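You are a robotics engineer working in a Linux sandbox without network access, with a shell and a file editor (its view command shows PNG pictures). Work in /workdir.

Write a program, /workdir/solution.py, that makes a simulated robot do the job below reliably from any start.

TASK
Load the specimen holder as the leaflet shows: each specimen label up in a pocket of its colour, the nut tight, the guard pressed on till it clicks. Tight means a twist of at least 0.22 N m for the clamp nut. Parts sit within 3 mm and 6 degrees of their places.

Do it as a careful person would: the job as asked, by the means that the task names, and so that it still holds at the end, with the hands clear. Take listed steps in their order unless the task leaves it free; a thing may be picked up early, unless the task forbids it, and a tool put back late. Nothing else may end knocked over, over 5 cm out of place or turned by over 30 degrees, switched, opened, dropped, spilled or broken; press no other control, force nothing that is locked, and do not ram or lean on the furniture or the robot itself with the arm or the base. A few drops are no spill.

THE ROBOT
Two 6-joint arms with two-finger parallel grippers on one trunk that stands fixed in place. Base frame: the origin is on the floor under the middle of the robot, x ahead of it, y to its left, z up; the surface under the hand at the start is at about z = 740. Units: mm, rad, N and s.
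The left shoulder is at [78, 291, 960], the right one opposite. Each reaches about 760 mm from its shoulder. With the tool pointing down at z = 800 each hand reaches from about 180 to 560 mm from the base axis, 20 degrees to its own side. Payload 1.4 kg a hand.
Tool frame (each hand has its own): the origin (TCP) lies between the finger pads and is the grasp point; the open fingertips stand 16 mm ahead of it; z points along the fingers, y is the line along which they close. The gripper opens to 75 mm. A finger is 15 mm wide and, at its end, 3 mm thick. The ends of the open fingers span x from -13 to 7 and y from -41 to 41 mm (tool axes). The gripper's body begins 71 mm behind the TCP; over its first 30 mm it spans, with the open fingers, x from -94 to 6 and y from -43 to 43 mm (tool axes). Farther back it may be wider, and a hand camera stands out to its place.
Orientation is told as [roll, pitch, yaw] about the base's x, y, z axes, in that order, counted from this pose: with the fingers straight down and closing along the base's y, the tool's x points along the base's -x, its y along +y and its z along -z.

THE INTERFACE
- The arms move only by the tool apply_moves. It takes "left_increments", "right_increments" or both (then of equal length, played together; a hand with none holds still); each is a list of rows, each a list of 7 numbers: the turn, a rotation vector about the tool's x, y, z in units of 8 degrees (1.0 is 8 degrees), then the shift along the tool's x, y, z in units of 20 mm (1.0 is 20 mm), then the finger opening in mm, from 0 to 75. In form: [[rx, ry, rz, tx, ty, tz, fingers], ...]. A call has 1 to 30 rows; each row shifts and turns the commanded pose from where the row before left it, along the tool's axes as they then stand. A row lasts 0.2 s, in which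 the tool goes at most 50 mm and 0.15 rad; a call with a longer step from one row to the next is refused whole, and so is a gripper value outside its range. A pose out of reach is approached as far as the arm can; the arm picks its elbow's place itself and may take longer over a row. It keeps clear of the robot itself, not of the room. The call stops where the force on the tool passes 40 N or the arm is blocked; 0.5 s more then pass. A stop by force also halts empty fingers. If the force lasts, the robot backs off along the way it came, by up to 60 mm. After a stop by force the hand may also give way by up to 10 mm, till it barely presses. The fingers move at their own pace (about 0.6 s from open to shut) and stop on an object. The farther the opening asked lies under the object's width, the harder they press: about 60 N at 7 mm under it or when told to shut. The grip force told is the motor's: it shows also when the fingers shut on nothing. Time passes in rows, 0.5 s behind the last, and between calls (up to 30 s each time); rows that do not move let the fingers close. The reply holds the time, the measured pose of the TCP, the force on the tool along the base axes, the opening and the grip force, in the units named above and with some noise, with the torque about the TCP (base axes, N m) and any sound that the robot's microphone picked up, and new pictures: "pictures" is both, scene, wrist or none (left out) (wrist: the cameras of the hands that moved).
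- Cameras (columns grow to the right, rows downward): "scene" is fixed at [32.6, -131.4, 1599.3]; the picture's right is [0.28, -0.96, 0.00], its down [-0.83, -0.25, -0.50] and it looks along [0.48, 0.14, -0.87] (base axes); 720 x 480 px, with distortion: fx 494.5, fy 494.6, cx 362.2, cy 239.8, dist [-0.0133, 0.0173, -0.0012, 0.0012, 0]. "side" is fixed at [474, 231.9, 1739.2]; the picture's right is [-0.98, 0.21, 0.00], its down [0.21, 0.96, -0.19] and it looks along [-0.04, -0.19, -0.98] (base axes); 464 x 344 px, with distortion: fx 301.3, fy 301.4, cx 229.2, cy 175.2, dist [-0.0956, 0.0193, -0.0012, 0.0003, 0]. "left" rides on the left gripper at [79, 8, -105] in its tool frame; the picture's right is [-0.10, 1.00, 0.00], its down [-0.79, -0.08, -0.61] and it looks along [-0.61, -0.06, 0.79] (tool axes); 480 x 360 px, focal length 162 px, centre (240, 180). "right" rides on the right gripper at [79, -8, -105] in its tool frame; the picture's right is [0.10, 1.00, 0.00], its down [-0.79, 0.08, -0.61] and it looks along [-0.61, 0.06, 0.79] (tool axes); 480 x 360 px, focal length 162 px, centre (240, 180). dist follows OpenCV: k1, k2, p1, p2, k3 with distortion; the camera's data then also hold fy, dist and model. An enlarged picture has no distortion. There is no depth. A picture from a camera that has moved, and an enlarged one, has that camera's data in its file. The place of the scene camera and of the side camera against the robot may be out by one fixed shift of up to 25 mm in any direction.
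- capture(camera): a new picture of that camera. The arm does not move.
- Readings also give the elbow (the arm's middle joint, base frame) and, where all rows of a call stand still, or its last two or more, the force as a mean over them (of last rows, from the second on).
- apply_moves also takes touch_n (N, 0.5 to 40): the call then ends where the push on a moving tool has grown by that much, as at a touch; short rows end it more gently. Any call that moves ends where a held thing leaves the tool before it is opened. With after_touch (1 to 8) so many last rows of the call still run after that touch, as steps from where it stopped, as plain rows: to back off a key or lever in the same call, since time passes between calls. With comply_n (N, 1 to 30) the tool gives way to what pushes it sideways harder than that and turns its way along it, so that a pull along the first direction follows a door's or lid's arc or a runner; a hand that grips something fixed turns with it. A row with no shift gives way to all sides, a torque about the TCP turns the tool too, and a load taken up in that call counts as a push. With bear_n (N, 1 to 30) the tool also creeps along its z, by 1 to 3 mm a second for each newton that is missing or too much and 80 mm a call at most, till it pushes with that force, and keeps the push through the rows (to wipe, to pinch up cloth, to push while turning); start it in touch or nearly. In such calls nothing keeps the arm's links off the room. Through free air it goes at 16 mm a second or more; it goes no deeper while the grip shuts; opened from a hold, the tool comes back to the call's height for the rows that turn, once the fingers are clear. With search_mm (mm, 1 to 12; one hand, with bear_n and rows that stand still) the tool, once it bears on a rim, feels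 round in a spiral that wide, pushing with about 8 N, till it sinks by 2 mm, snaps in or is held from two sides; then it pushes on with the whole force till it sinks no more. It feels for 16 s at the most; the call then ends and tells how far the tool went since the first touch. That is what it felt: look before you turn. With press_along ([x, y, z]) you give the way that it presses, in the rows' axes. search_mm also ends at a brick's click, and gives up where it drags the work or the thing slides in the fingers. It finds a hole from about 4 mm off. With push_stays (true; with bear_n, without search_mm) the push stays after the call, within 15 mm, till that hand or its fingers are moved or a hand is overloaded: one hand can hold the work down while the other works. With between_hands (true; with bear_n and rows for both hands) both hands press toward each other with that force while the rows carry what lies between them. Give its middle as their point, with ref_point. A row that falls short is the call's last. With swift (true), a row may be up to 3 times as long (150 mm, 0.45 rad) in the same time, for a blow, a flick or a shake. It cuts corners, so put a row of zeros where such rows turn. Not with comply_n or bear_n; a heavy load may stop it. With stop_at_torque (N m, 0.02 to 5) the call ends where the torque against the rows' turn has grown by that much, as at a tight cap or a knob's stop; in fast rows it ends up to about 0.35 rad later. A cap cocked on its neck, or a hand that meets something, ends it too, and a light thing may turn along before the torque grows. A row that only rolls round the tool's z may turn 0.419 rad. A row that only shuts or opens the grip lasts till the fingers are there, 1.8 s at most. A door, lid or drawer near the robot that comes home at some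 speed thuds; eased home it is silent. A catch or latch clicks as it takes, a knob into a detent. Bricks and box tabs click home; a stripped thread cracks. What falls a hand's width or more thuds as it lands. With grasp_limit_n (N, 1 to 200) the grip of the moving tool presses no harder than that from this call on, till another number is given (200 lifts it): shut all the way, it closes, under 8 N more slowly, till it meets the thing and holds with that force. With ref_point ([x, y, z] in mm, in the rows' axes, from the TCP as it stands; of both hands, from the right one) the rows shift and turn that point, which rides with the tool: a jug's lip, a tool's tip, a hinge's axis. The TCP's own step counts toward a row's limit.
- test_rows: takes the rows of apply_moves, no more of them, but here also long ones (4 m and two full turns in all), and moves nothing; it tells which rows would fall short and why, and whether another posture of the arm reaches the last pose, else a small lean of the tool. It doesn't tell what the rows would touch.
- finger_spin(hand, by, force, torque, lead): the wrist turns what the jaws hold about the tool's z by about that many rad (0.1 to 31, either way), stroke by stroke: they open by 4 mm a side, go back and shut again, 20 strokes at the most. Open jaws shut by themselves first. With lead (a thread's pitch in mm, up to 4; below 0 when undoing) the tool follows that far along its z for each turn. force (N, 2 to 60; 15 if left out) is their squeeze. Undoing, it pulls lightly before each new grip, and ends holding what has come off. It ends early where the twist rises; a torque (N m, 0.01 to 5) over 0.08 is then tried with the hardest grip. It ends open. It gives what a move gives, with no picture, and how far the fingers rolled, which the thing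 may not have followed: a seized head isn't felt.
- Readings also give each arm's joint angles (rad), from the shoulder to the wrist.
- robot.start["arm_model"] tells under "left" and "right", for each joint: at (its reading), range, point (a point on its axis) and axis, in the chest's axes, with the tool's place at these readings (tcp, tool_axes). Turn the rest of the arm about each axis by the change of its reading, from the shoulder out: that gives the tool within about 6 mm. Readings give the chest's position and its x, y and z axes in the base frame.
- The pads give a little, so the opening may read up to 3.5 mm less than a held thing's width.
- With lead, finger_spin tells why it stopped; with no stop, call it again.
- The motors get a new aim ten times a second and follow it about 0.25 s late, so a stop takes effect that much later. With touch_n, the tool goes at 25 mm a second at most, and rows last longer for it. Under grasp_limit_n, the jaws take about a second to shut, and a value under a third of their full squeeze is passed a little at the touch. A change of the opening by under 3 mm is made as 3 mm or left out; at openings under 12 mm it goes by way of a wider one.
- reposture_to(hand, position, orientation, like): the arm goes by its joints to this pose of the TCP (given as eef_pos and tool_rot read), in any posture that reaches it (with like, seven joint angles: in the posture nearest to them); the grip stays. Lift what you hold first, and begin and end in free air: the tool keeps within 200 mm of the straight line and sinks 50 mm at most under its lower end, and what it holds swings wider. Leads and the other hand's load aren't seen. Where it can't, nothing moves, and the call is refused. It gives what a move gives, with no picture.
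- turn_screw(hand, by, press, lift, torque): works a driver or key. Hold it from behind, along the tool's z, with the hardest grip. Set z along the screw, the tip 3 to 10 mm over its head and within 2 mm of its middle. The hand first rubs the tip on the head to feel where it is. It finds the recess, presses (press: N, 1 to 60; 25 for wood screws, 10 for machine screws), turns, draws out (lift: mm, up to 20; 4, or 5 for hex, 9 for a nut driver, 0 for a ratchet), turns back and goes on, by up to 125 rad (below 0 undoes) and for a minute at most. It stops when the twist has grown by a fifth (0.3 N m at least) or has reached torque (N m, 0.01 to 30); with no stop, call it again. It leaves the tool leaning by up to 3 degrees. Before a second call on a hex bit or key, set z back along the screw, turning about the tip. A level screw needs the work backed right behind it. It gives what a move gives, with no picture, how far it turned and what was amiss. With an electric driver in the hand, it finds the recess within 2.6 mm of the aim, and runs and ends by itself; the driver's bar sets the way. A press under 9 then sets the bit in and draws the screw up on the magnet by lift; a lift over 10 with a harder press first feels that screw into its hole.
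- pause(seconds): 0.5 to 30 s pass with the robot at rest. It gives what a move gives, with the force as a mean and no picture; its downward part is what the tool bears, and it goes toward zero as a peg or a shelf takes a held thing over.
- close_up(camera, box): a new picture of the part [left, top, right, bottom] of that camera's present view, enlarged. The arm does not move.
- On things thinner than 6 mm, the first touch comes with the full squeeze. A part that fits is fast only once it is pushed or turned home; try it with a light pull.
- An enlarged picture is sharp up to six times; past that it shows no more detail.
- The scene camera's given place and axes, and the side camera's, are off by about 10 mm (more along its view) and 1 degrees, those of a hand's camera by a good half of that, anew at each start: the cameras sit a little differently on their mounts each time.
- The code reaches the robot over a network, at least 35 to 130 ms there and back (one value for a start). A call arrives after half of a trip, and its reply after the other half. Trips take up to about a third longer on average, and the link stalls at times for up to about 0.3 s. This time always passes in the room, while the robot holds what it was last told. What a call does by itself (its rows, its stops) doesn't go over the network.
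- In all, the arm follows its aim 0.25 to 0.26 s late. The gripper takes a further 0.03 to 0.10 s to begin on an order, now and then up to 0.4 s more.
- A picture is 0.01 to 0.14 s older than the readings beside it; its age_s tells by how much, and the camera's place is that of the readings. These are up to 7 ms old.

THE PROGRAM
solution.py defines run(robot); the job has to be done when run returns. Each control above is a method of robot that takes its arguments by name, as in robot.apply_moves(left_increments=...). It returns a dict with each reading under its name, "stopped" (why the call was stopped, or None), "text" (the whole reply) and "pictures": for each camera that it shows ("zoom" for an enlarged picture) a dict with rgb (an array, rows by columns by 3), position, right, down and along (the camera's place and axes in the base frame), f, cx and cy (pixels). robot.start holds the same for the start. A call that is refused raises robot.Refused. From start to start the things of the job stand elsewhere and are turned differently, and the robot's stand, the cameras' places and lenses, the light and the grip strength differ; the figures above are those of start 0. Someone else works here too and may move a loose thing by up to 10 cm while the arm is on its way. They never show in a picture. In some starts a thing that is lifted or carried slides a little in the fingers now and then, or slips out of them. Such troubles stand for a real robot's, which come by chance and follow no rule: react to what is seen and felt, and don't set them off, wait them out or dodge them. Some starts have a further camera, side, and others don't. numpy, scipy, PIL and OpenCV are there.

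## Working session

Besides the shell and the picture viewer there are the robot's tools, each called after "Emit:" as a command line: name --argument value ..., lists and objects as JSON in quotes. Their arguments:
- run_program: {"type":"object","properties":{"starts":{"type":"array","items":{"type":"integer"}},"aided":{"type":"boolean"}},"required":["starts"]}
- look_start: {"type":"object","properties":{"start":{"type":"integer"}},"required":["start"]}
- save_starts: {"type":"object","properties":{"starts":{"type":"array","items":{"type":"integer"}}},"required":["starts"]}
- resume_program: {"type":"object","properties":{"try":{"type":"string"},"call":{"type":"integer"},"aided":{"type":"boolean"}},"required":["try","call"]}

Start 0 reads:
t: 0.0
left_eef_pos: [298.3, 151.5, 978.2]
left_tool_rot: [-0.021, -0.007, -0.007]
left_ft_force: [0.1, -0.1, 0.0]
left_wrist_torque: [-0.04, -0.02, -0.02]
left_opening: 75.0
left_grip_force: 0.0
left_joint angles: [0.476, 0.164, 0.0, 1.655, 1.307, 1.555, 0.469]
left_elbow: [116.0, 271.1, 1219.9]
right_eef_pos: [306.0, -135.6, 957.8]
right_tool_rot: [-0.003, -0.009, 0.017]
right_ft_force: [0.5, -0.2, -0.6]
right_wrist_torque: [-0.01, -0.01, 0.01]
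right_opening: 75.0
right_grip_force: 0.1
right_joint angles: [0.522, 0.232, 0.0, 1.651, 1.251, 1.578, 0.504]
right_elbow: [130.0, -260.0, 1217.0]
chest position: [0.0, 0.1, 960.0]
chest axes: [[1.0, 0.0, 0.0], [0.0, 1.0, 0.0], [0.0, 0.0, 1.0]]
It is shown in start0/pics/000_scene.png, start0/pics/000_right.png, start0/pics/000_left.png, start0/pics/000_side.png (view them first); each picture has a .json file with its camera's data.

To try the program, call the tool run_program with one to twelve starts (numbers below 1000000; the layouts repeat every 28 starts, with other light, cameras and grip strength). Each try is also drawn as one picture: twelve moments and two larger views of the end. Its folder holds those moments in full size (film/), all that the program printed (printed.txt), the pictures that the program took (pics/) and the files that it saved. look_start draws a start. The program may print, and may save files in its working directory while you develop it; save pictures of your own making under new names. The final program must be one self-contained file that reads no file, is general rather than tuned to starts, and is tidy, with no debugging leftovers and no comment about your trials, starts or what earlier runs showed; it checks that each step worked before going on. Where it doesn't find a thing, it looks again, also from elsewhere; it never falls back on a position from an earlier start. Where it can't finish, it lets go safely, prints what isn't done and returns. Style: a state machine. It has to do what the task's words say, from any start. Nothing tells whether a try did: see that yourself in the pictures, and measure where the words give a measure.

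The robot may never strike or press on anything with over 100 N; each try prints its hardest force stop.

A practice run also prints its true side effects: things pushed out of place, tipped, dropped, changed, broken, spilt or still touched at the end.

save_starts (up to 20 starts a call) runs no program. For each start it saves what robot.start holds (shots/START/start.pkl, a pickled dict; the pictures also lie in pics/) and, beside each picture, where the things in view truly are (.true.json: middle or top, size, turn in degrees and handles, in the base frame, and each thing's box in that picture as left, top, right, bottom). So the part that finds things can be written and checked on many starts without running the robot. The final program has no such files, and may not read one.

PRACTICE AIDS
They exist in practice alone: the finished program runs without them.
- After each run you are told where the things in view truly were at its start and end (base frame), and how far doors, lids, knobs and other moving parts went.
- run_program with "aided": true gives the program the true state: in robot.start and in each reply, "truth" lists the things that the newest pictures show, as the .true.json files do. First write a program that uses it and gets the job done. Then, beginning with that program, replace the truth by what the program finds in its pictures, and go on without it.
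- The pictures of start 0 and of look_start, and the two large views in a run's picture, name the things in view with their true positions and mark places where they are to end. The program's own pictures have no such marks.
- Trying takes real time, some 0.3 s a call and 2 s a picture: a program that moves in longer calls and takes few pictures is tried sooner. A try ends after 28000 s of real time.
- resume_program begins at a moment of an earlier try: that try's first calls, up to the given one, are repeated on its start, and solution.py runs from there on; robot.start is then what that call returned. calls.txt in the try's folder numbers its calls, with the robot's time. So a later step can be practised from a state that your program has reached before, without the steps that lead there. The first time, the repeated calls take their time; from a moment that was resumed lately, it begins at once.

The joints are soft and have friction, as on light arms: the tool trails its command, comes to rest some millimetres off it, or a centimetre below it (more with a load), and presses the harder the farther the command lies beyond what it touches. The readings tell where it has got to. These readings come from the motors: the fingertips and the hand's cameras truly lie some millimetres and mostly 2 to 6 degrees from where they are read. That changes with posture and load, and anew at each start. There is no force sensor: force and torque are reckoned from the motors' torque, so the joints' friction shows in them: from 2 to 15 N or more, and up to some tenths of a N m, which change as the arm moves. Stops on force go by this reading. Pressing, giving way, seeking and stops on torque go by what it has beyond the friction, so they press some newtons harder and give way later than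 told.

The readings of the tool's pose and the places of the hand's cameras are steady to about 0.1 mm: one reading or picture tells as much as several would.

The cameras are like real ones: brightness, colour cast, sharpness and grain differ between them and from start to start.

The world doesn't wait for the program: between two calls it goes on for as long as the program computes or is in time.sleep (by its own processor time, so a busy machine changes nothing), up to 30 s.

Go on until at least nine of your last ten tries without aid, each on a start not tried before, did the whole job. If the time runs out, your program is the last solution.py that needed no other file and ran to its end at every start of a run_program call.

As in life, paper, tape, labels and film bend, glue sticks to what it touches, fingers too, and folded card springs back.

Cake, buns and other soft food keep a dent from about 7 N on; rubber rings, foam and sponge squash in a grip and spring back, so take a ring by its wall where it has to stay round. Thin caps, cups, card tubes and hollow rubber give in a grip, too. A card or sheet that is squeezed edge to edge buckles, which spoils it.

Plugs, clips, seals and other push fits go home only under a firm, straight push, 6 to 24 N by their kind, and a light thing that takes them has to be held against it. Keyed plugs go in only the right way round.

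```bash
cd /workdir; ls -laR . | head -50; for f in start0/pics/*.json; do echo $f; cat $f; echo; done; nproc; python3 -c "import cv2, scipy, numpy; print(cv2.__version__, scipy.__version__, numpy.__version__)"
```

```text
.:
total 16
drwxr-xr-x  4 agent agent 4096 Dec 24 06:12 .
drwxr-xr-x 22 root  root  4096 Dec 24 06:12 ..
drwxr-xr-x  2 agent agent 4096 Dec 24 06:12 pics
drwxr-xr-x  3 agent agent 4096 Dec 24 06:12 start0

./pics:
total 8
drwxr-xr-x 2 agent agent 4096 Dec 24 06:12 .
drwxr-xr-x 4 agent agent 4096 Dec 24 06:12 ..

./start0:
total 12
drwxr-xr-x 3 agent agent 4096 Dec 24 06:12 .
drwxr-xr-x 4 agent agent 4096 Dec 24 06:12 ..
drwxr-xr-x 2 agent agent 4096 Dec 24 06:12 pics

./start0/pics:
total 1184
drwxr-xr-x 2 agent agent   4096 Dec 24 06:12 .
drwxr-xr-x 3 agent agent   4096 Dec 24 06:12 ..
-rw-r--r-- 1 agent agent    198 Jan  1  1970 000_left.json
-rw-r--r-- 1 agent agent 237017 Jan  1  1970 000_left.png
-rw-r--r-- 1 agent agent    198 Jan  1  1970 000_right.json
-rw-r--r-- 1 agent agent 282741 Jan  1  1970 000_right.png
-rw-r--r-- 1 agent agent    274 Jan  1  1970 000_scene.json
-rw-r--r-- 1 agent agent 420650 Jan  1  1970 000_scene.png
-rw-r--r-- 1 agent agent    273 Jan  1  1970 000_side.json
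-rw-r--r-- 1 agent agent 239114 Jan  1  1970 000_side.png
start0/pics/000_left.json
{"position": [217.9, 162.3, 1082.3], "right": [0.1065, 0.9941, -0.0201], "down": [0.7816, -0.0712, 0.6197], "along": [0.6147, -0.0818, -0.7845], "f": 161.5, "cx": 240.0, "cy": 180.0, "age_s": 0.029}
start0/pics/000_right.json
{"position": [225.9, -143.5, 1061.4], "right": [-0.1128, 0.9936, -0.0046], "down": [0.7799, 0.0913, 0.6192], "along": [0.6156, 0.0663, -0.7852], "f": 161.5, "cx": 240.0, "cy": 180.0, "age_s": 0.027}
start0/pics/000_scene.json
{"position": [32.6, -131.4, 1599.3], "right": [0.2849, -0.9586, 0.0], "down": [-0.8312, -0.247, -0.4981], "along": [0.4774, 0.1419, -0.8671], "f": 494.5, "cx": 362.2, "cy": 239.8, "fy": 494.6, "dist": [-0.0133, 0.0173, -0.0012, 0.0012, 0], "model": "radial", "age_s": 0.074}
start0/pics/000_side.json
{"position": [474.0, 231.9, 1739.2], "right": [-0.9772, 0.2122, 0.0], "down": [0.2082, 0.9586, -0.1944], "along": [-0.0413, -0.19, -0.9809], "f": 301.3, "cx": 229.2, "cy": 175.2, "fy": 301.4, "dist": [-0.0956, 0.0193, -0.0012, 0.0003, 0], "model": "radial", "age_s": 0.055}
2
4.12.0 1.16.1 2.3.5
```

View /workdir/start0/pics/000_scene.png

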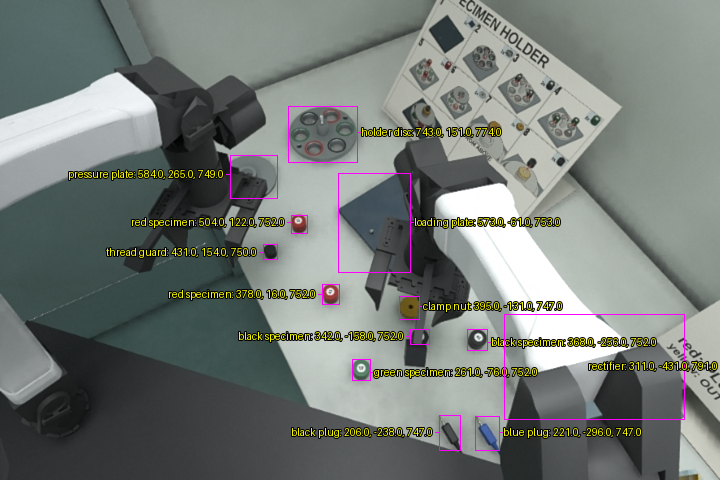

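View /workdir/start0/pics/000_right.png

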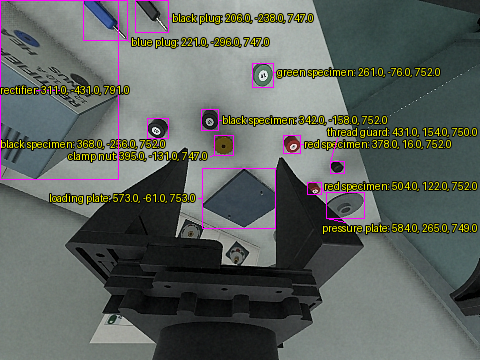

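View /workdir/start0/pics/000_left.png

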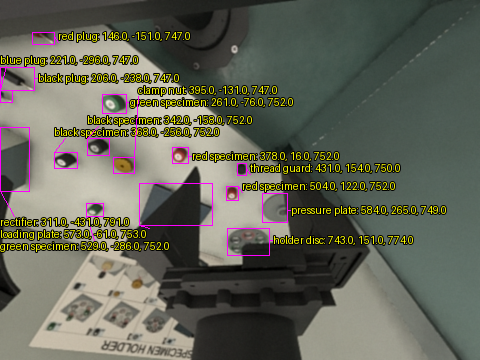

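View /workdir/start0/pics/000_side.png

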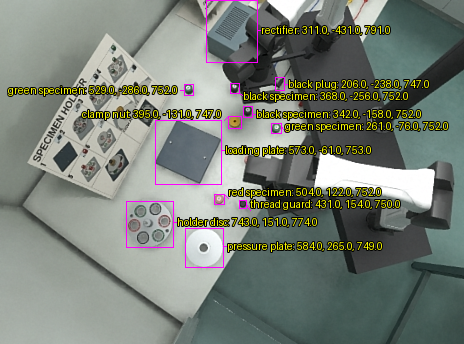

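Emit:
save_starts --starts '[0,1,2,3,4,5,6,7,8,9,10,11,12,13,14,15,16,17,18,19]'

```text
shots/0: start.pkl, pics/000_scene.true.json, pics/000_right.true.json, pics/000_left.true.json, pics/000_side.true.json
shots/1: start.pkl, pics/000_scene.true.json, pics/000_right.true.json, pics/000_left.true.json, pics/000_side.true.json
shots/2: start.pkl, pics/000_scene.true.json, pics/000_right.true.json, pics/000_left.true.json, pics/000_side.true.json
shots/3: start.pkl, pics/000_scene.true.json, pics/000_right.true.json, pics/000_left.true.json, pics/000_side.true.json
shots/4: start.pkl, pics/000_scene.true.json, pics/000_right.true.json, pics/000_left.true.json, pics/000_side.true.json
shots/5: start.pkl, pics/000_scene.true.json, pics/000_right.true.json, pics/000_left.true.json, pics/000_side.true.json
shots/6: start.pkl, pics/000_scene.true.json, pics/000_right.true.json, pics/000_left.true.json, pics/000_side.true.json
shots/7: start.pkl, pics/000_scene.true.json, pics/000_right.true.json, pics/000_left.true.json, pics/000_side.true.json
shots/8: start.pkl, pics/000_scene.true.json, pics/000_right.true.json, pics/000_left.true.json, pics/000_side.true.json
shots/9: start.pkl, pics/000_scene.true.json, pics/000_right.true.json, pics/000_left.true.json, pics/000_side.true.json
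shots/10: start.pkl, pics/000_scene.true.json, pics/000_right.true.json, pics/000_left.true.json, pics/000_side.true.json
shots/11: start.pkl, pics/000_scene.true.json, pics/000_right.true.json, pics/000_left.true.json, pics/000_side.true.json
shots/12: start.pkl, pics/000_scene.true.json, pics/000_right.true.json, pics/000_left.true.json, pics/000_side.true.json
shots/13: start.pkl, pics/000_scene.true.json, pics/000_right.true.json, pics/000_left.true.json, pics/000_side.true.json
shots/14: start.pkl, pics/000_scene.true.json, pics/000_right.true.json, pics/000_left.true.json, pics/000_side.true.json
shots/15: start.pkl, pics/000_scene.true.json, pics/000_right.true.json, pics/000_left.true.json, pics/000_side.true.json
shots/16: start.pkl, pics/000_scene.true.json, pics/000_right.true.json, pics/000_left.true.json, pics/000_side.true.json
shots/17: start.pkl, pics/000_scene.true.json, pics/000_right.true.json, pics/000_left.true.json, pics/000_side.true.json
shots/18: start.pkl, pics/000_scene.true.json, pics/000_right.true.json, pics/000_left.true.json, pics/000_side.true.json
shots/19: start.pkl, pics/000_scene.true.json, pics/000_right.true.json, pics/000_left.true.json, pics/000_side.true.json
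```

```bash
cd /workdir; cat > solution.py <<'EOF'
def run(robot):
    print(robot.start.keys())
    print(robot.start['text'])
    print(robot.start['arm_model'])
    r = robot.close_up(camera='scene', box=[380,0,630,200])
    print(r['text'])
    r = robot.close_up(camera='scene', box=[400,0,520,90])
    r = robot.close_up(camera='scene', box=[490,50,610,150])
    r = robot.close_up(camera='scene', box=[380,60,500,150])
    r = robot.close_up(camera='scene', box=[450,120,570,210])
    r = robot.close_up(camera='scene', box=[275,95,375,170])
    r = robot.close_up(camera='side', box=[20,30,160,200])
    r = robot.close_up(camera='side', box=[115,190,235,280])
    r = robot.close_up(camera='side', box=[145,105,265,195])
    print(robot.start.get('truth'))
EOF
```

```text
(no output)
```

Emit:
run_program --starts '[0]' --aided true

```text
start 0: the program ran to its end; ended at 1 s after 9 calls; force stops 0; side effects: none; picture: runs/002_start0/film.png
truly, at the start (base frame, mm): loading plate middle [573.0, -61.0, 753.0], turned -127.0 degrees; holder disc middle [743.0, 151.0, 774.0], turned -124.0 degrees; black specimen middle [368.0, -256.0, 752.0], turned -120.0 degrees; green specimen middle [529.0, -286.0, 752.0], turned 58.0 degrees; red specimen middle [504.0, 122.0, 752.0], turned 43.0 degrees; black specimen middle [342.0, -158.0, 752.0], turned 136.0 degrees; green specimen middle [261.0, -76.0, 752.0], turned 118.0 degrees; red specimen middle [378.0, 16.0, 752.0], turned -1.0 degrees; pressure plate middle [584.0, 265.0, 749.0], turned 107.0 degrees; clamp nut middle [395.0, -131.0, 747.0], turned 135.0 degrees; thread guard middle [431.0, 154.0, 750.0], turned -151.0 degrees; black plug middle [206.0, -238.0, 747.0], turned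 45.0 degrees; red plug middle [146.0, -151.0, 747.0], turned 45.0 degrees; blue plug middle [221.0, -296.0, 747.0], turned 45.0 degrees; rectifier middle [311.0, -431.0, 791.0], turned -135.0 degrees
truly, at the end (base frame, mm): loading plate middle [573.0, -61.0, 753.0], turned -127.0 degrees; holder disc middle [743.0, 151.0, 774.0], turned -124.0 degrees; black specimen middle [368.0, -256.0, 752.0], turned -120.0 degrees; green specimen middle [529.0, -286.0, 752.0], turned 58.0 degrees; red specimen middle [504.0, 122.0, 752.0], turned 43.0 degrees; black specimen middle [342.0, -158.0, 752.0], turned 136.0 degrees; green specimen middle [261.0, -76.0, 752.0], turned 118.0 degrees; red specimen middle [378.0, 16.0, 752.0], turned -1.0 degrees; pressure plate middle [584.0, 265.0, 749.0], turned 107.0 degrees; clamp nut middle [395.0, -131.0, 747.0], turned 135.0 degrees; thread guard middle [431.0, 154.0, 750.0], turned -151.0 degrees; black plug middle [206.0, -238.0, 747.0], turned 45.0 degrees; red plug middle [146.0, -151.0, 747.0], turned 45.0 degrees; blue plug middle [221.0, -296.0, 747.0], turned 45.0 degrees; rectifier middle [311.0, -431.0, 791.0], turned -135.0 degrees
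0], [0.0, 0.0, 0.0], [-0.4984, 0.867, 0.0], [-0.4984, 0.867, 0.0], [-0.8669, -0.4984, -0.0063], [0.0091, -0.0033, -1.0]], 'slides': [False, False, False, False, False, False, False], 'tcp': [306.0, -135.5, -2.0], 'tool_axes': [[-0.9998, -0.0172, -0.009], [-0.0172, 0.9998, -0.0034], [0.0091, -0.0033, -1.0]]}}
2.41 times; it has an f, cx and cy of its own
[{'name': 'loading plate', 'centre': [573.0, -61.0, 753.0], 'size': [170.0, 170.0, 26.0], 'yaw': -127.0, 'tilt': 0, 'foot_top_z': [740.0, 766.0]}, {'name': 'holder disc', 'centre': [743.0, 151.0, 774.0], 'size': [150.0, 150.0, 68.0], 'yaw': -124.0, 'tilt': 0, 'foot_top_z': [740.0, 808.0]}, {'name': 'black specimen', 'centre': [368.0, -256.0, 752.0], 'size': [30.0, 30.0, 24.0], 'yaw': -120.0, 'tilt': 0, 'foot_top_z': [740.0, 764.0]}, {'name': 'green specimen', 'centre': [529.0, -286.0, 752.0], 'size': [30.0, 30.0, 24.0], 'yaw': 58.0, 'tilt': 0, 'foot_top_z': [740.0, 764.0]}, {'name': 'red specimen', 'centre': [504.0, 122.0, 752.0], 'size': [30.0, 30.0, 24.0], 'yaw': 43.0, 'tilt': 0, 'foot_top_z': [740.0, 764.0]}, {'name': 'black specimen', 'centre': [342.0, -158.0, 752.0], 'size': [30.0, 30.0, 24.0], 'yaw': 136.0, 'tilt': 0, 'foot_top_z': [740.0, 764.0]}, {'name': 'green specimen', 'centre': [261.0, -76.0, 752.0], 'size': [30.0, 30.0, 24.0], 'yaw': 118.0, 'tilt': 0, 'foot_top_z': [740.0, 764.0]}, {'name': 'red specimen', 'centre': [378.0, 16.0, 752.0], 'size': [30.0, 30.0, 24.0], 'yaw': -1.0, 'tilt': 0, 'foot_top_z': [740.0, 764.0]}, {'name': 'pressure plate', 'centre': [584.0, 265.0, 749.0], 'size': [120.0, 114.0, 19.0], 'yaw': 107.0, 'tilt': 0, 'foot_top_z': [740.0, 759.0]}, {'name': 'clamp nut', 'centre': [395.0, -131.0, 747.0], 'size': [42.0, 40.0, 14.0], 'yaw': 135.0, 'tilt': 0, 'foot_top_z': [740.0, 754.0]}, {'name':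 'thread guard', 'centre': [431.0, 154.0, 750.0], 'size': [24.0, 24.0, 21.0], 'yaw': -151.0, 'tilt': 0, 'foot_top_z': [740.0, 761.0]}, {'name': 'black plug', 'centre': [206.0, -238.0, 747.0], 'size': [14.0, 14.0, 58.0], 'yaw': 45.0, 'tilt': 90, 'foot_top_z': [740.0, 754.0]}, {'name': 'red plug', 'centre': [146.0, -151.0, 747.0], 'size': [14.0, 14.0, 58.0], 'yaw': 45.0, 'tilt': 90, 'foot_top_z': [740.0, 754.0]}, {'name': 'blue plug', 'centre': [221.0, -296.0, 747.0], 'size': [14.0, 14.0, 58.0], 'yaw': 45.0, 'tilt': 90, 'foot_top_z': [740.0, 754.0]}, {'name': 'rectifier', 'centre': [311.0, -431.0, 791.0], 'size': [180.0, 160.0, 103.0], 'yaw': -135.0, 'tilt': 0, 'foot_top_z': [740.0, 843.0]}]
```

```bash
cd /workdir; ls -R runs shots/0; cat runs/002_start0/printed.txt | cut -c1-3000; cat runs/002_start0/calls.txt
```

```text
runs:
002_start0

runs/002_start0:
calls.txt
film
film.png
pics
printed.txt
solution.py

runs/002_start0/film:
00_0s.png
01_0s.png
02_0s.png
03_0s.png
04_0s.png
05_0s.png
06_1s.png
07_1s.png
08_1s.png
09_1s.png
10_1s.png
11_1s.png

runs/002_start0/pics:
000_left.json
000_left.png
000_right.json
000_right.png
000_scene.json
000_scene.png
000_side.json
000_side.png
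001_zoom.json
001_zoom.png
002_zoom.json
002_zoom.png
003_zoom.json
003_zoom.png
004_zoom.json
004_zoom.png
005_zoom.json
005_zoom.png
006_zoom.json
006_zoom.png
007_zoom.json
007_zoom.png
008_zoom.json
008_zoom.png
009_zoom.json
009_zoom.png

shots/0:
pics
start.pkl

shots/0/pics:
000_left.json
000_left.png
000_left.true.json
000_right.json
000_right.png
000_right.true.json
000_scene.json
000_scene.png
000_scene.true.json
000_side.json
000_side.png
000_side.true.json
dict_keys(['stopped', 'text', 't', 'left_eef_pos', 'left_tool_rot', 'left_ft_force', 'left_wrist_torque', 'left_opening', 'left_grip_force', 'left_joint angles', 'left_elbow', 'right_eef_pos', 'right_tool_rot', 'right_ft_force', 'right_wrist_torque', 'right_opening', 'right_grip_force', 'right_joint angles', 'right_elbow', 'chest position', 'chest axes', 'truth', 'pictures', 'arm_model'])
t: 0.0
left_eef_pos: [298.3, 151.5, 978.2]
left_tool_rot: [-0.021, -0.007, -0.007]
left_ft_force: [0.1, -0.1, 0.0]
left_wrist_torque: [-0.04, -0.02, -0.02]
left_opening: 75.0
left_grip_force: 0.0
left_joint angles: [0.476, 0.164, 0.0, 1.655, 1.307, 1.555, 0.469]
left_elbow: [116.0, 271.1, 1219.9]
right_eef_pos: [306.0, -135.6, 957.8]
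right_tool_rot: [-0.003, -0.009, 0.017]
right_ft_force: [0.5, -0.2, -0.6]
right_wrist_torque: [-0.01, -0.01, 0.01]
right_opening: 75.0
right_grip_force: 0.1
right_joint angles: [0.522, 0.232, 0.0, 1.651, 1.251, 1.578, 0.504]
right_elbow: [130.0, -260.0, 1217.0]
chest position: [0.0, 0.1, 960.0]
chest axes: [[1.0, 0.0, 0.0], [0.0, 1.0, 0.0], [0.0, 0.0, 1.0]]
{'left': {'at': [0.47682, 0.16406, 0.0, 1.65405, 1.30725, 1.55544, 0.46967], 'range': [[-2.58309, 3.01942], [-1.53589, 2.05949], [0.0, 0.0], [0.03491, 3.05433], [-1.53589, 1.53589], [0.03491, 3.10669], [-2.05949, 2.05949]], 'point': [[60.0, 300.0, -40.9], [77.8, 290.8, 0.0], [77.8, 290.8, 0.0], [116.1, 271.0, 260.5], [340.2, 155.3, 258.7], [376.3, 136.6, 185.3], [341.5, 154.0, 149.4]], 'axis': [[0.0, 0.0, -1.0], [0.4589, 0.8885, 0.0], [0.0, 0.0, 0.0], [0.4589, 0.8885, 0.0], [0.4589, 0.8885, 0.0], [0.8884, -0.4588, 0.0163], [-0.0074, 0.0211, 0.9998]], 'slides': [False, False, False, False, False, False, False], 'tcp': [298.5, 151.5, 18.1], 'tool_axes': [[-0.9999, 0.0072, -0.0076], [0.0074, 0.9998, -0.0211], [0.0074, -0.0211, -0.9998]]}, 'right': {'at': [0.52168, 0.23178, 0.0, 1.65143, 1.2521, 1.57813, 0.50457], 'range': [[-2.58309, 3.01942], [-1.53589, 2.05949], [0.0, 0.0], [0.03491, 3.05433], [-1.53589, 1.53589], [0.03491, 3.10669], [-2.05949, 2.05949]], 'point': [[60.0, -300.0, -40.9], [77.3, -290.0, 0.0], [77.3, -290.0, 0.0], [129.9, -259.8, 256.9], [348.0, -134.4, 238.7], [382.7, -114.5, 165.0], [348.8, -134.3, 129.4]], 'axis': [[0.0, 0.0, 1.0], [-0.4984, 0.867, 0.0], [0.0, 0.0, 0.0], [-0.4984, 0.867, 0.0], [-0.4984, 0.867, 0.0], [-0.8669, -0.4984, -0.0063], [0.0091, -0.0033, -1.0]], 'slides': [False, False, False, False, False, False, False], 'tcp': [306.0, -135.5, -2.0], 'tool_axes': [[-0.9998, -0.0172, -0.009],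 [-0.0172, 0.9998, -0.0034], [0.0091, -0.0033, -1.0]]}}
2.41 times; it has an f, cx and cy of its own
[{'name': 'loading plate', 'centre': [573.0, -61.0, 753.0], 'size': [170.0, 170.0, 26.0], 'yaw': -127.0, 'tilt': 0, 'foot_top_z': [740.0, 766.0]}, {'name': 'holder disc', 'centre': [743.0, 151.0, 774.0], 'size': [150.0, 150.0, 68.0], 'yaw': -124.0, 'tilt': 0, 'foot_top_z': [740.0, 808.0]}, {'name': 'black specimen', 'centre': [368.0, -256.0, 752.0], 'size': [30.0, 30.0, 24.0], 'yaw': -120.0, 'tilt': 0, 'foot_top_z': [740.0, 764.0]}, {'name': 'green specimen', 'centre': [529.0, -286.0, 752.0], 'size': [30.0, 30.0, 24.0], 'yaw': 58.0, 'tilt': 0, 'foot_top_z': [740.0, 764.0]}, {'name': 'red specimen', 'centre': [504.0, 122.0, 752.0], 'size': [30.0, 30.0, 24.0], 'yaw': 43.0, 'tilt': 0, 'foot_top_z': [740.0, 764.0]}, {'name': 'black specimen', 'centre': [342.0, -158.0, 752.0], 'size': [30.0, 30.0, 24.0], 'yaw': 136.0, 'tilt': 0, 'foot_top_z': [740.0, 764.0]}, {'name': 'green specimen', 'centre': [261.0, -76.0, 752.0], 'size': [30.0, 30.0, 24.0], 'yaw': 118.0, 'tilt': 0, 'foot_top_z': [740.0, 764.0]}, {'name': 'red specimen', 'centre': [378.0, 16.0, 752.0], 'size': [30.0, 30.0, 24.0], 'yaw': -1.0, 'tilt': 0, 'foot_top_z': [740.0, 764.0]}, {'name': 'pressure plate', 'centre': [584.0, 265.0, 749.0], 'size': [120.0, 114.0, 19.0], 'yaw': 107.0, 'tilt': 0, 'foot_top_z': [740.0, 759.0]}, {'name': 'clamp nut', 'centre': [395.0, -131.0, 747.0], 'size': [42.0, 40.0, 14.0], 'yaw': 135.0, 'tilt': 0, 'foot_top_z': [740.0, 754.0]}, {'name': 'thread guard', 'centre': [431.0, 154.0, 750.0], 'size': [24.0, 24.0, 21.0], 'yaw': -151.0, 'tilt': 0, 'foot_top_z': [740.0, 761.0]}, {'name': 'black plug', 'centre': [206.0, -238.0, 747.0], 'size': [14.0, 14.0, 58.0], 'yaw': 45.0, 'tilt': 90, 'foot_top_z':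 [740.0, 754.0]}, {'name': 'red plug', 'centre': [146.0, -151.0, 747.0], 'size': [14.0, 14.0, 58.0], 'yaw': 45.0, 'tilt': 90, 'foot_top_z': [740.0, 754.0]}, {'name': 'blue plug', 'centre': [221.0, -296.0, 747.0], 'size': [14.0, 14.0, 58.0], 'yaw': 45.0, 'tilt': 90, 'foot_top_z': [740.0, 754.0]}, {'name': 'rectifier', 'centre': [311.0, -431.0, 791.0], 'size': [180.0, 160.0, 103.0], 'yaw': -135.0, 'tilt': 0, 'foot_top_z': [740.0, 843.0]}]
1 0.1 s close_up
2 0.2 s close_up
3 0.2 s close_up
4 0.3 s close_up
5 0.5 s close_up
6 0.5 s close_up
7 0.6 s close_up
8 0.7 s close_up
9 0.8 s close_up
```

View /workdir/runs/002_start0/pics/001_zoom.png

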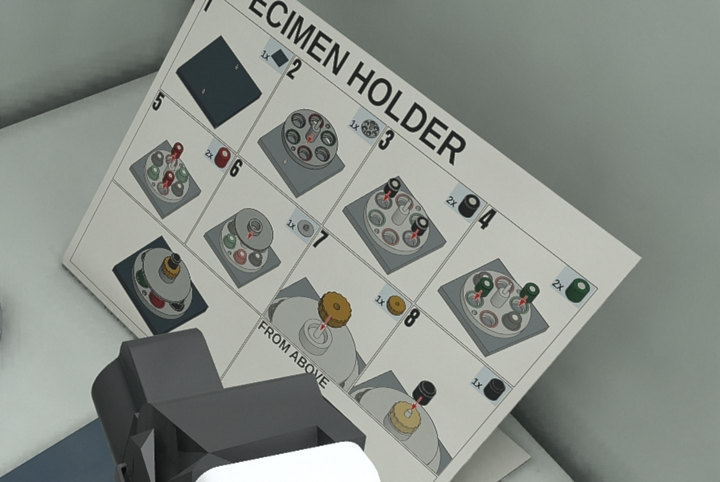

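View /workdir/runs/002_start0/pics/007_zoom.png

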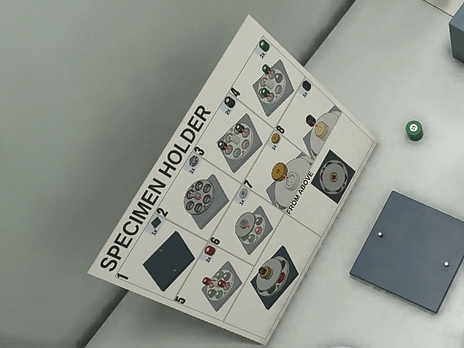

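View /workdir/runs/002_start0/pics/006_zoom.png

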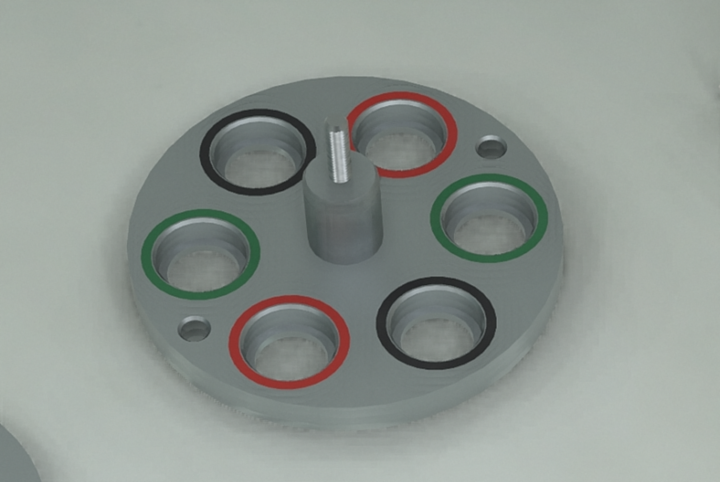

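View /workdir/runs/002_start0/pics/008_zoom.png

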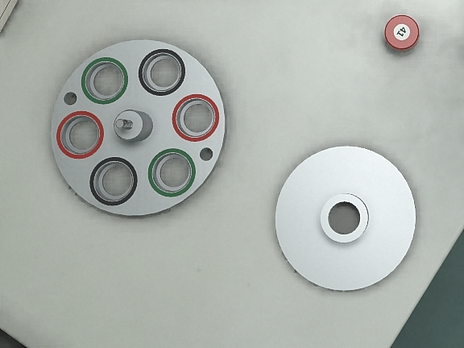

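View /workdir/runs/002_start0/pics/009_zoom.png

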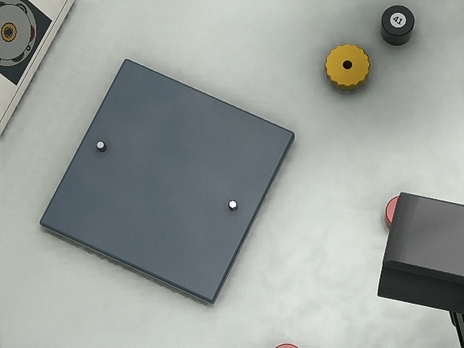

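Emit:
save_starts --starts '[28,29,30,31,32,33,34,35,36,37,38,39,40,41,42,43,44,45,46,47]'

```text
shots/28: start.pkl, pics/000_scene.true.json, pics/000_right.true.json, pics/000_left.true.json, pics/000_side.true.json
shots/29: start.pkl, pics/000_scene.true.json, pics/000_right.true.json, pics/000_left.true.json, pics/000_side.true.json
shots/30: start.pkl, pics/000_scene.true.json, pics/000_right.true.json, pics/000_left.true.json, pics/000_side.true.json
shots/31: start.pkl, pics/000_scene.true.json, pics/000_right.true.json, pics/000_left.true.json, pics/000_side.true.json
shots/32: start.pkl, pics/000_scene.true.json, pics/000_right.true.json, pics/000_left.true.json, pics/000_side.true.json
shots/33: start.pkl, pics/000_scene.true.json, pics/000_right.true.json, pics/000_left.true.json, pics/000_side.true.json
shots/34: start.pkl, pics/000_scene.true.json, pics/000_right.true.json, pics/000_left.true.json, pics/000_side.true.json
shots/35: start.pkl, pics/000_scene.true.json, pics/000_right.true.json, pics/000_left.true.json, pics/000_side.true.json
shots/36: start.pkl, pics/000_scene.true.json, pics/000_right.true.json, pics/000_left.true.json, pics/000_side.true.json
shots/37: start.pkl, pics/000_scene.true.json, pics/000_right.true.json, pics/000_left.true.json, pics/000_side.true.json
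shots/38: start.pkl, pics/000_scene.true.json, pics/000_right.true.json, pics/000_left.true.json, pics/000_side.true.json
shots/39: start.pkl, pics/000_scene.true.json, pics/000_right.true.json, pics/000_left.true.json, pics/000_side.true.json
shots/40: start.pkl, pics/000_scene.true.json, pics/000_right.true.json, pics/000_left.true.json, pics/000_side.true.json
shots/41: start.pkl, pics/000_scene.true.json, pics/000_right.true.json, pics/000_left.true.json, pics/000_side.true.json
shots/42: start.pkl, pics/000_scene.true.json, pics/000_right.true.json, pics/000_left.true.json, pics/000_side.true.json
shots/43: start.pkl, pics/000_scene.true.json, pics/000_right.true.json, pics/000_left.true.json, pics/000_side.true.json
shots/44: start.pkl, pics/000_scene.true.json, pics/000_right.true.json, pics/000_left.true.json, pics/000_side.true.json
shots/45: start.pkl, pics/000_scene.true.json, pics/000_right.true.json, pics/000_left.true.json, pics/000_side.true.json
shots/46: start.pkl, pics/000_scene.true.json, pics/000_right.true.json, pics/000_left.true.json, pics/000_side.true.json
shots/47: start.pkl, pics/000_scene.true.json, pics/000_right.true.json, pics/000_left.true.json, pics/000_side.true.json
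```

```bash
cd /workdir; cat shots/0/pics/000_scene.true.json | head -c 1500; echo; cat > /tmp/mont.py <<'EOF'
import cv2, numpy as np, sys
def mont(files, out, cols=2, scale=1.0):
    ims=[cv2.imread(f) for f in files]
    ims=[cv2.resize(i,None,fx=scale,fy=scale,interpolation=cv2.INTER_AREA if scale<1 else cv2.INTER_CUBIC) for i in ims]
    h=max(i.shape[0] for i in ims); w=max(i.shape[1] for i in ims)
    rows=(len(ims)+cols-1)//cols
    M=np.zeros((h*rows,w*cols,3),np.uint8)
    for k,i in enumerate(ims):
        cv2.putText(i,files[k][-32:],(4,14),0,0.45,(0,255,255),1)
        M[(k//cols)*h:(k//cols)*h+i.shape[0],(k%cols)*w:(k%cols)*w+i.shape[1]]=i
    cv2.imwrite(out,M)
if __name__=='__main__':
    mont(sys.argv[4:],sys.argv[1],int(sys.argv[2]),float(sys.argv[3]))
EOF
mkdir -p tools; cp /tmp/mont.py tools/; python3 tools/mont.py /tmp/m1.png 2 1 shots/{1,2,3,4,5,6}/pics/000_scene.png;  python3 tools/mont.py /tmp/m2.png 2 1 shots/{7,8,9,10,11,12}/pics/000_scene.png; python3 tools/mont.py /tmp/m3.png 2 1 shots/{13,14,15,16,17,18}/pics/000_scene.png
```

```text
{"time_s": 0.0, "things": [{"name": "loading plate", "centre": [573.0, -61.0, 753.0], "size": [170.0, 170.0, 26.0], "yaw": -127.0, "tilt": 0, "foot_top_z": [740.0, 766.0], "box": [338, 173, 410, 272]}, {"name": "holder disc", "centre": [743.0, 151.0, 774.0], "size": [150.0, 150.0, 68.0], "yaw": -124.0, "tilt": 0, "foot_top_z": [740.0, 808.0], "box": [288, 106, 357, 162]}, {"name": "black specimen", "centre": [368.0, -256.0, 752.0], "size": [30.0, 30.0, 24.0], "yaw": -120.0, "tilt": 0, "foot_top_z": [740.0, 764.0], "box": [467, 329, 487, 350]}, {"name": "green specimen", "centre": [529.0, -286.0, 752.0], "size": [30.0, 30.0, 24.0], "yaw": 58.0, "tilt": 0, "foot_top_z": [740.0, 764.0]}, {"name": "red specimen",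 "centre": [504.0, 122.0, 752.0], "size": [30.0, 30.0, 24.0], "yaw": 43.0, "tilt": 0, "foot_top_z": [740.0, 764.0], "box": [291, 215, 307, 233]}, {"name": "black specimen", "centre": [342.0, -158.0, 752.0], "size": [30.0, 30.0, 24.0], "yaw": 136.0, "tilt": 0, "foot_top_z": [740.0, 764.0], "box": [410, 329, 429, 344]}, {"name": "green specimen", "centre": [261.0, -76.0, 752.0], "size": [30.0, 30.0, 24.0], "yaw": 118.0, "tilt": 0, "foot_top_z": [740.0, 764.0], "box": [352, 359, 370, 380]}, {"name": "red specimen", "centre": [378.0, 16.0, 752.0], "size": [30.0, 30.0, 24.0], "yaw": -1.0, "tilt": 0, "foot_top_z": [740.0, 764.0], "box": [322, 284, 339, 304]}, {"name": "pressure plate", "centre": [584.0, 265.0, 749.0], "size": [120.0, 114.0, 19.0], "yaw": 107.0, "tilt": 0, "foot
```

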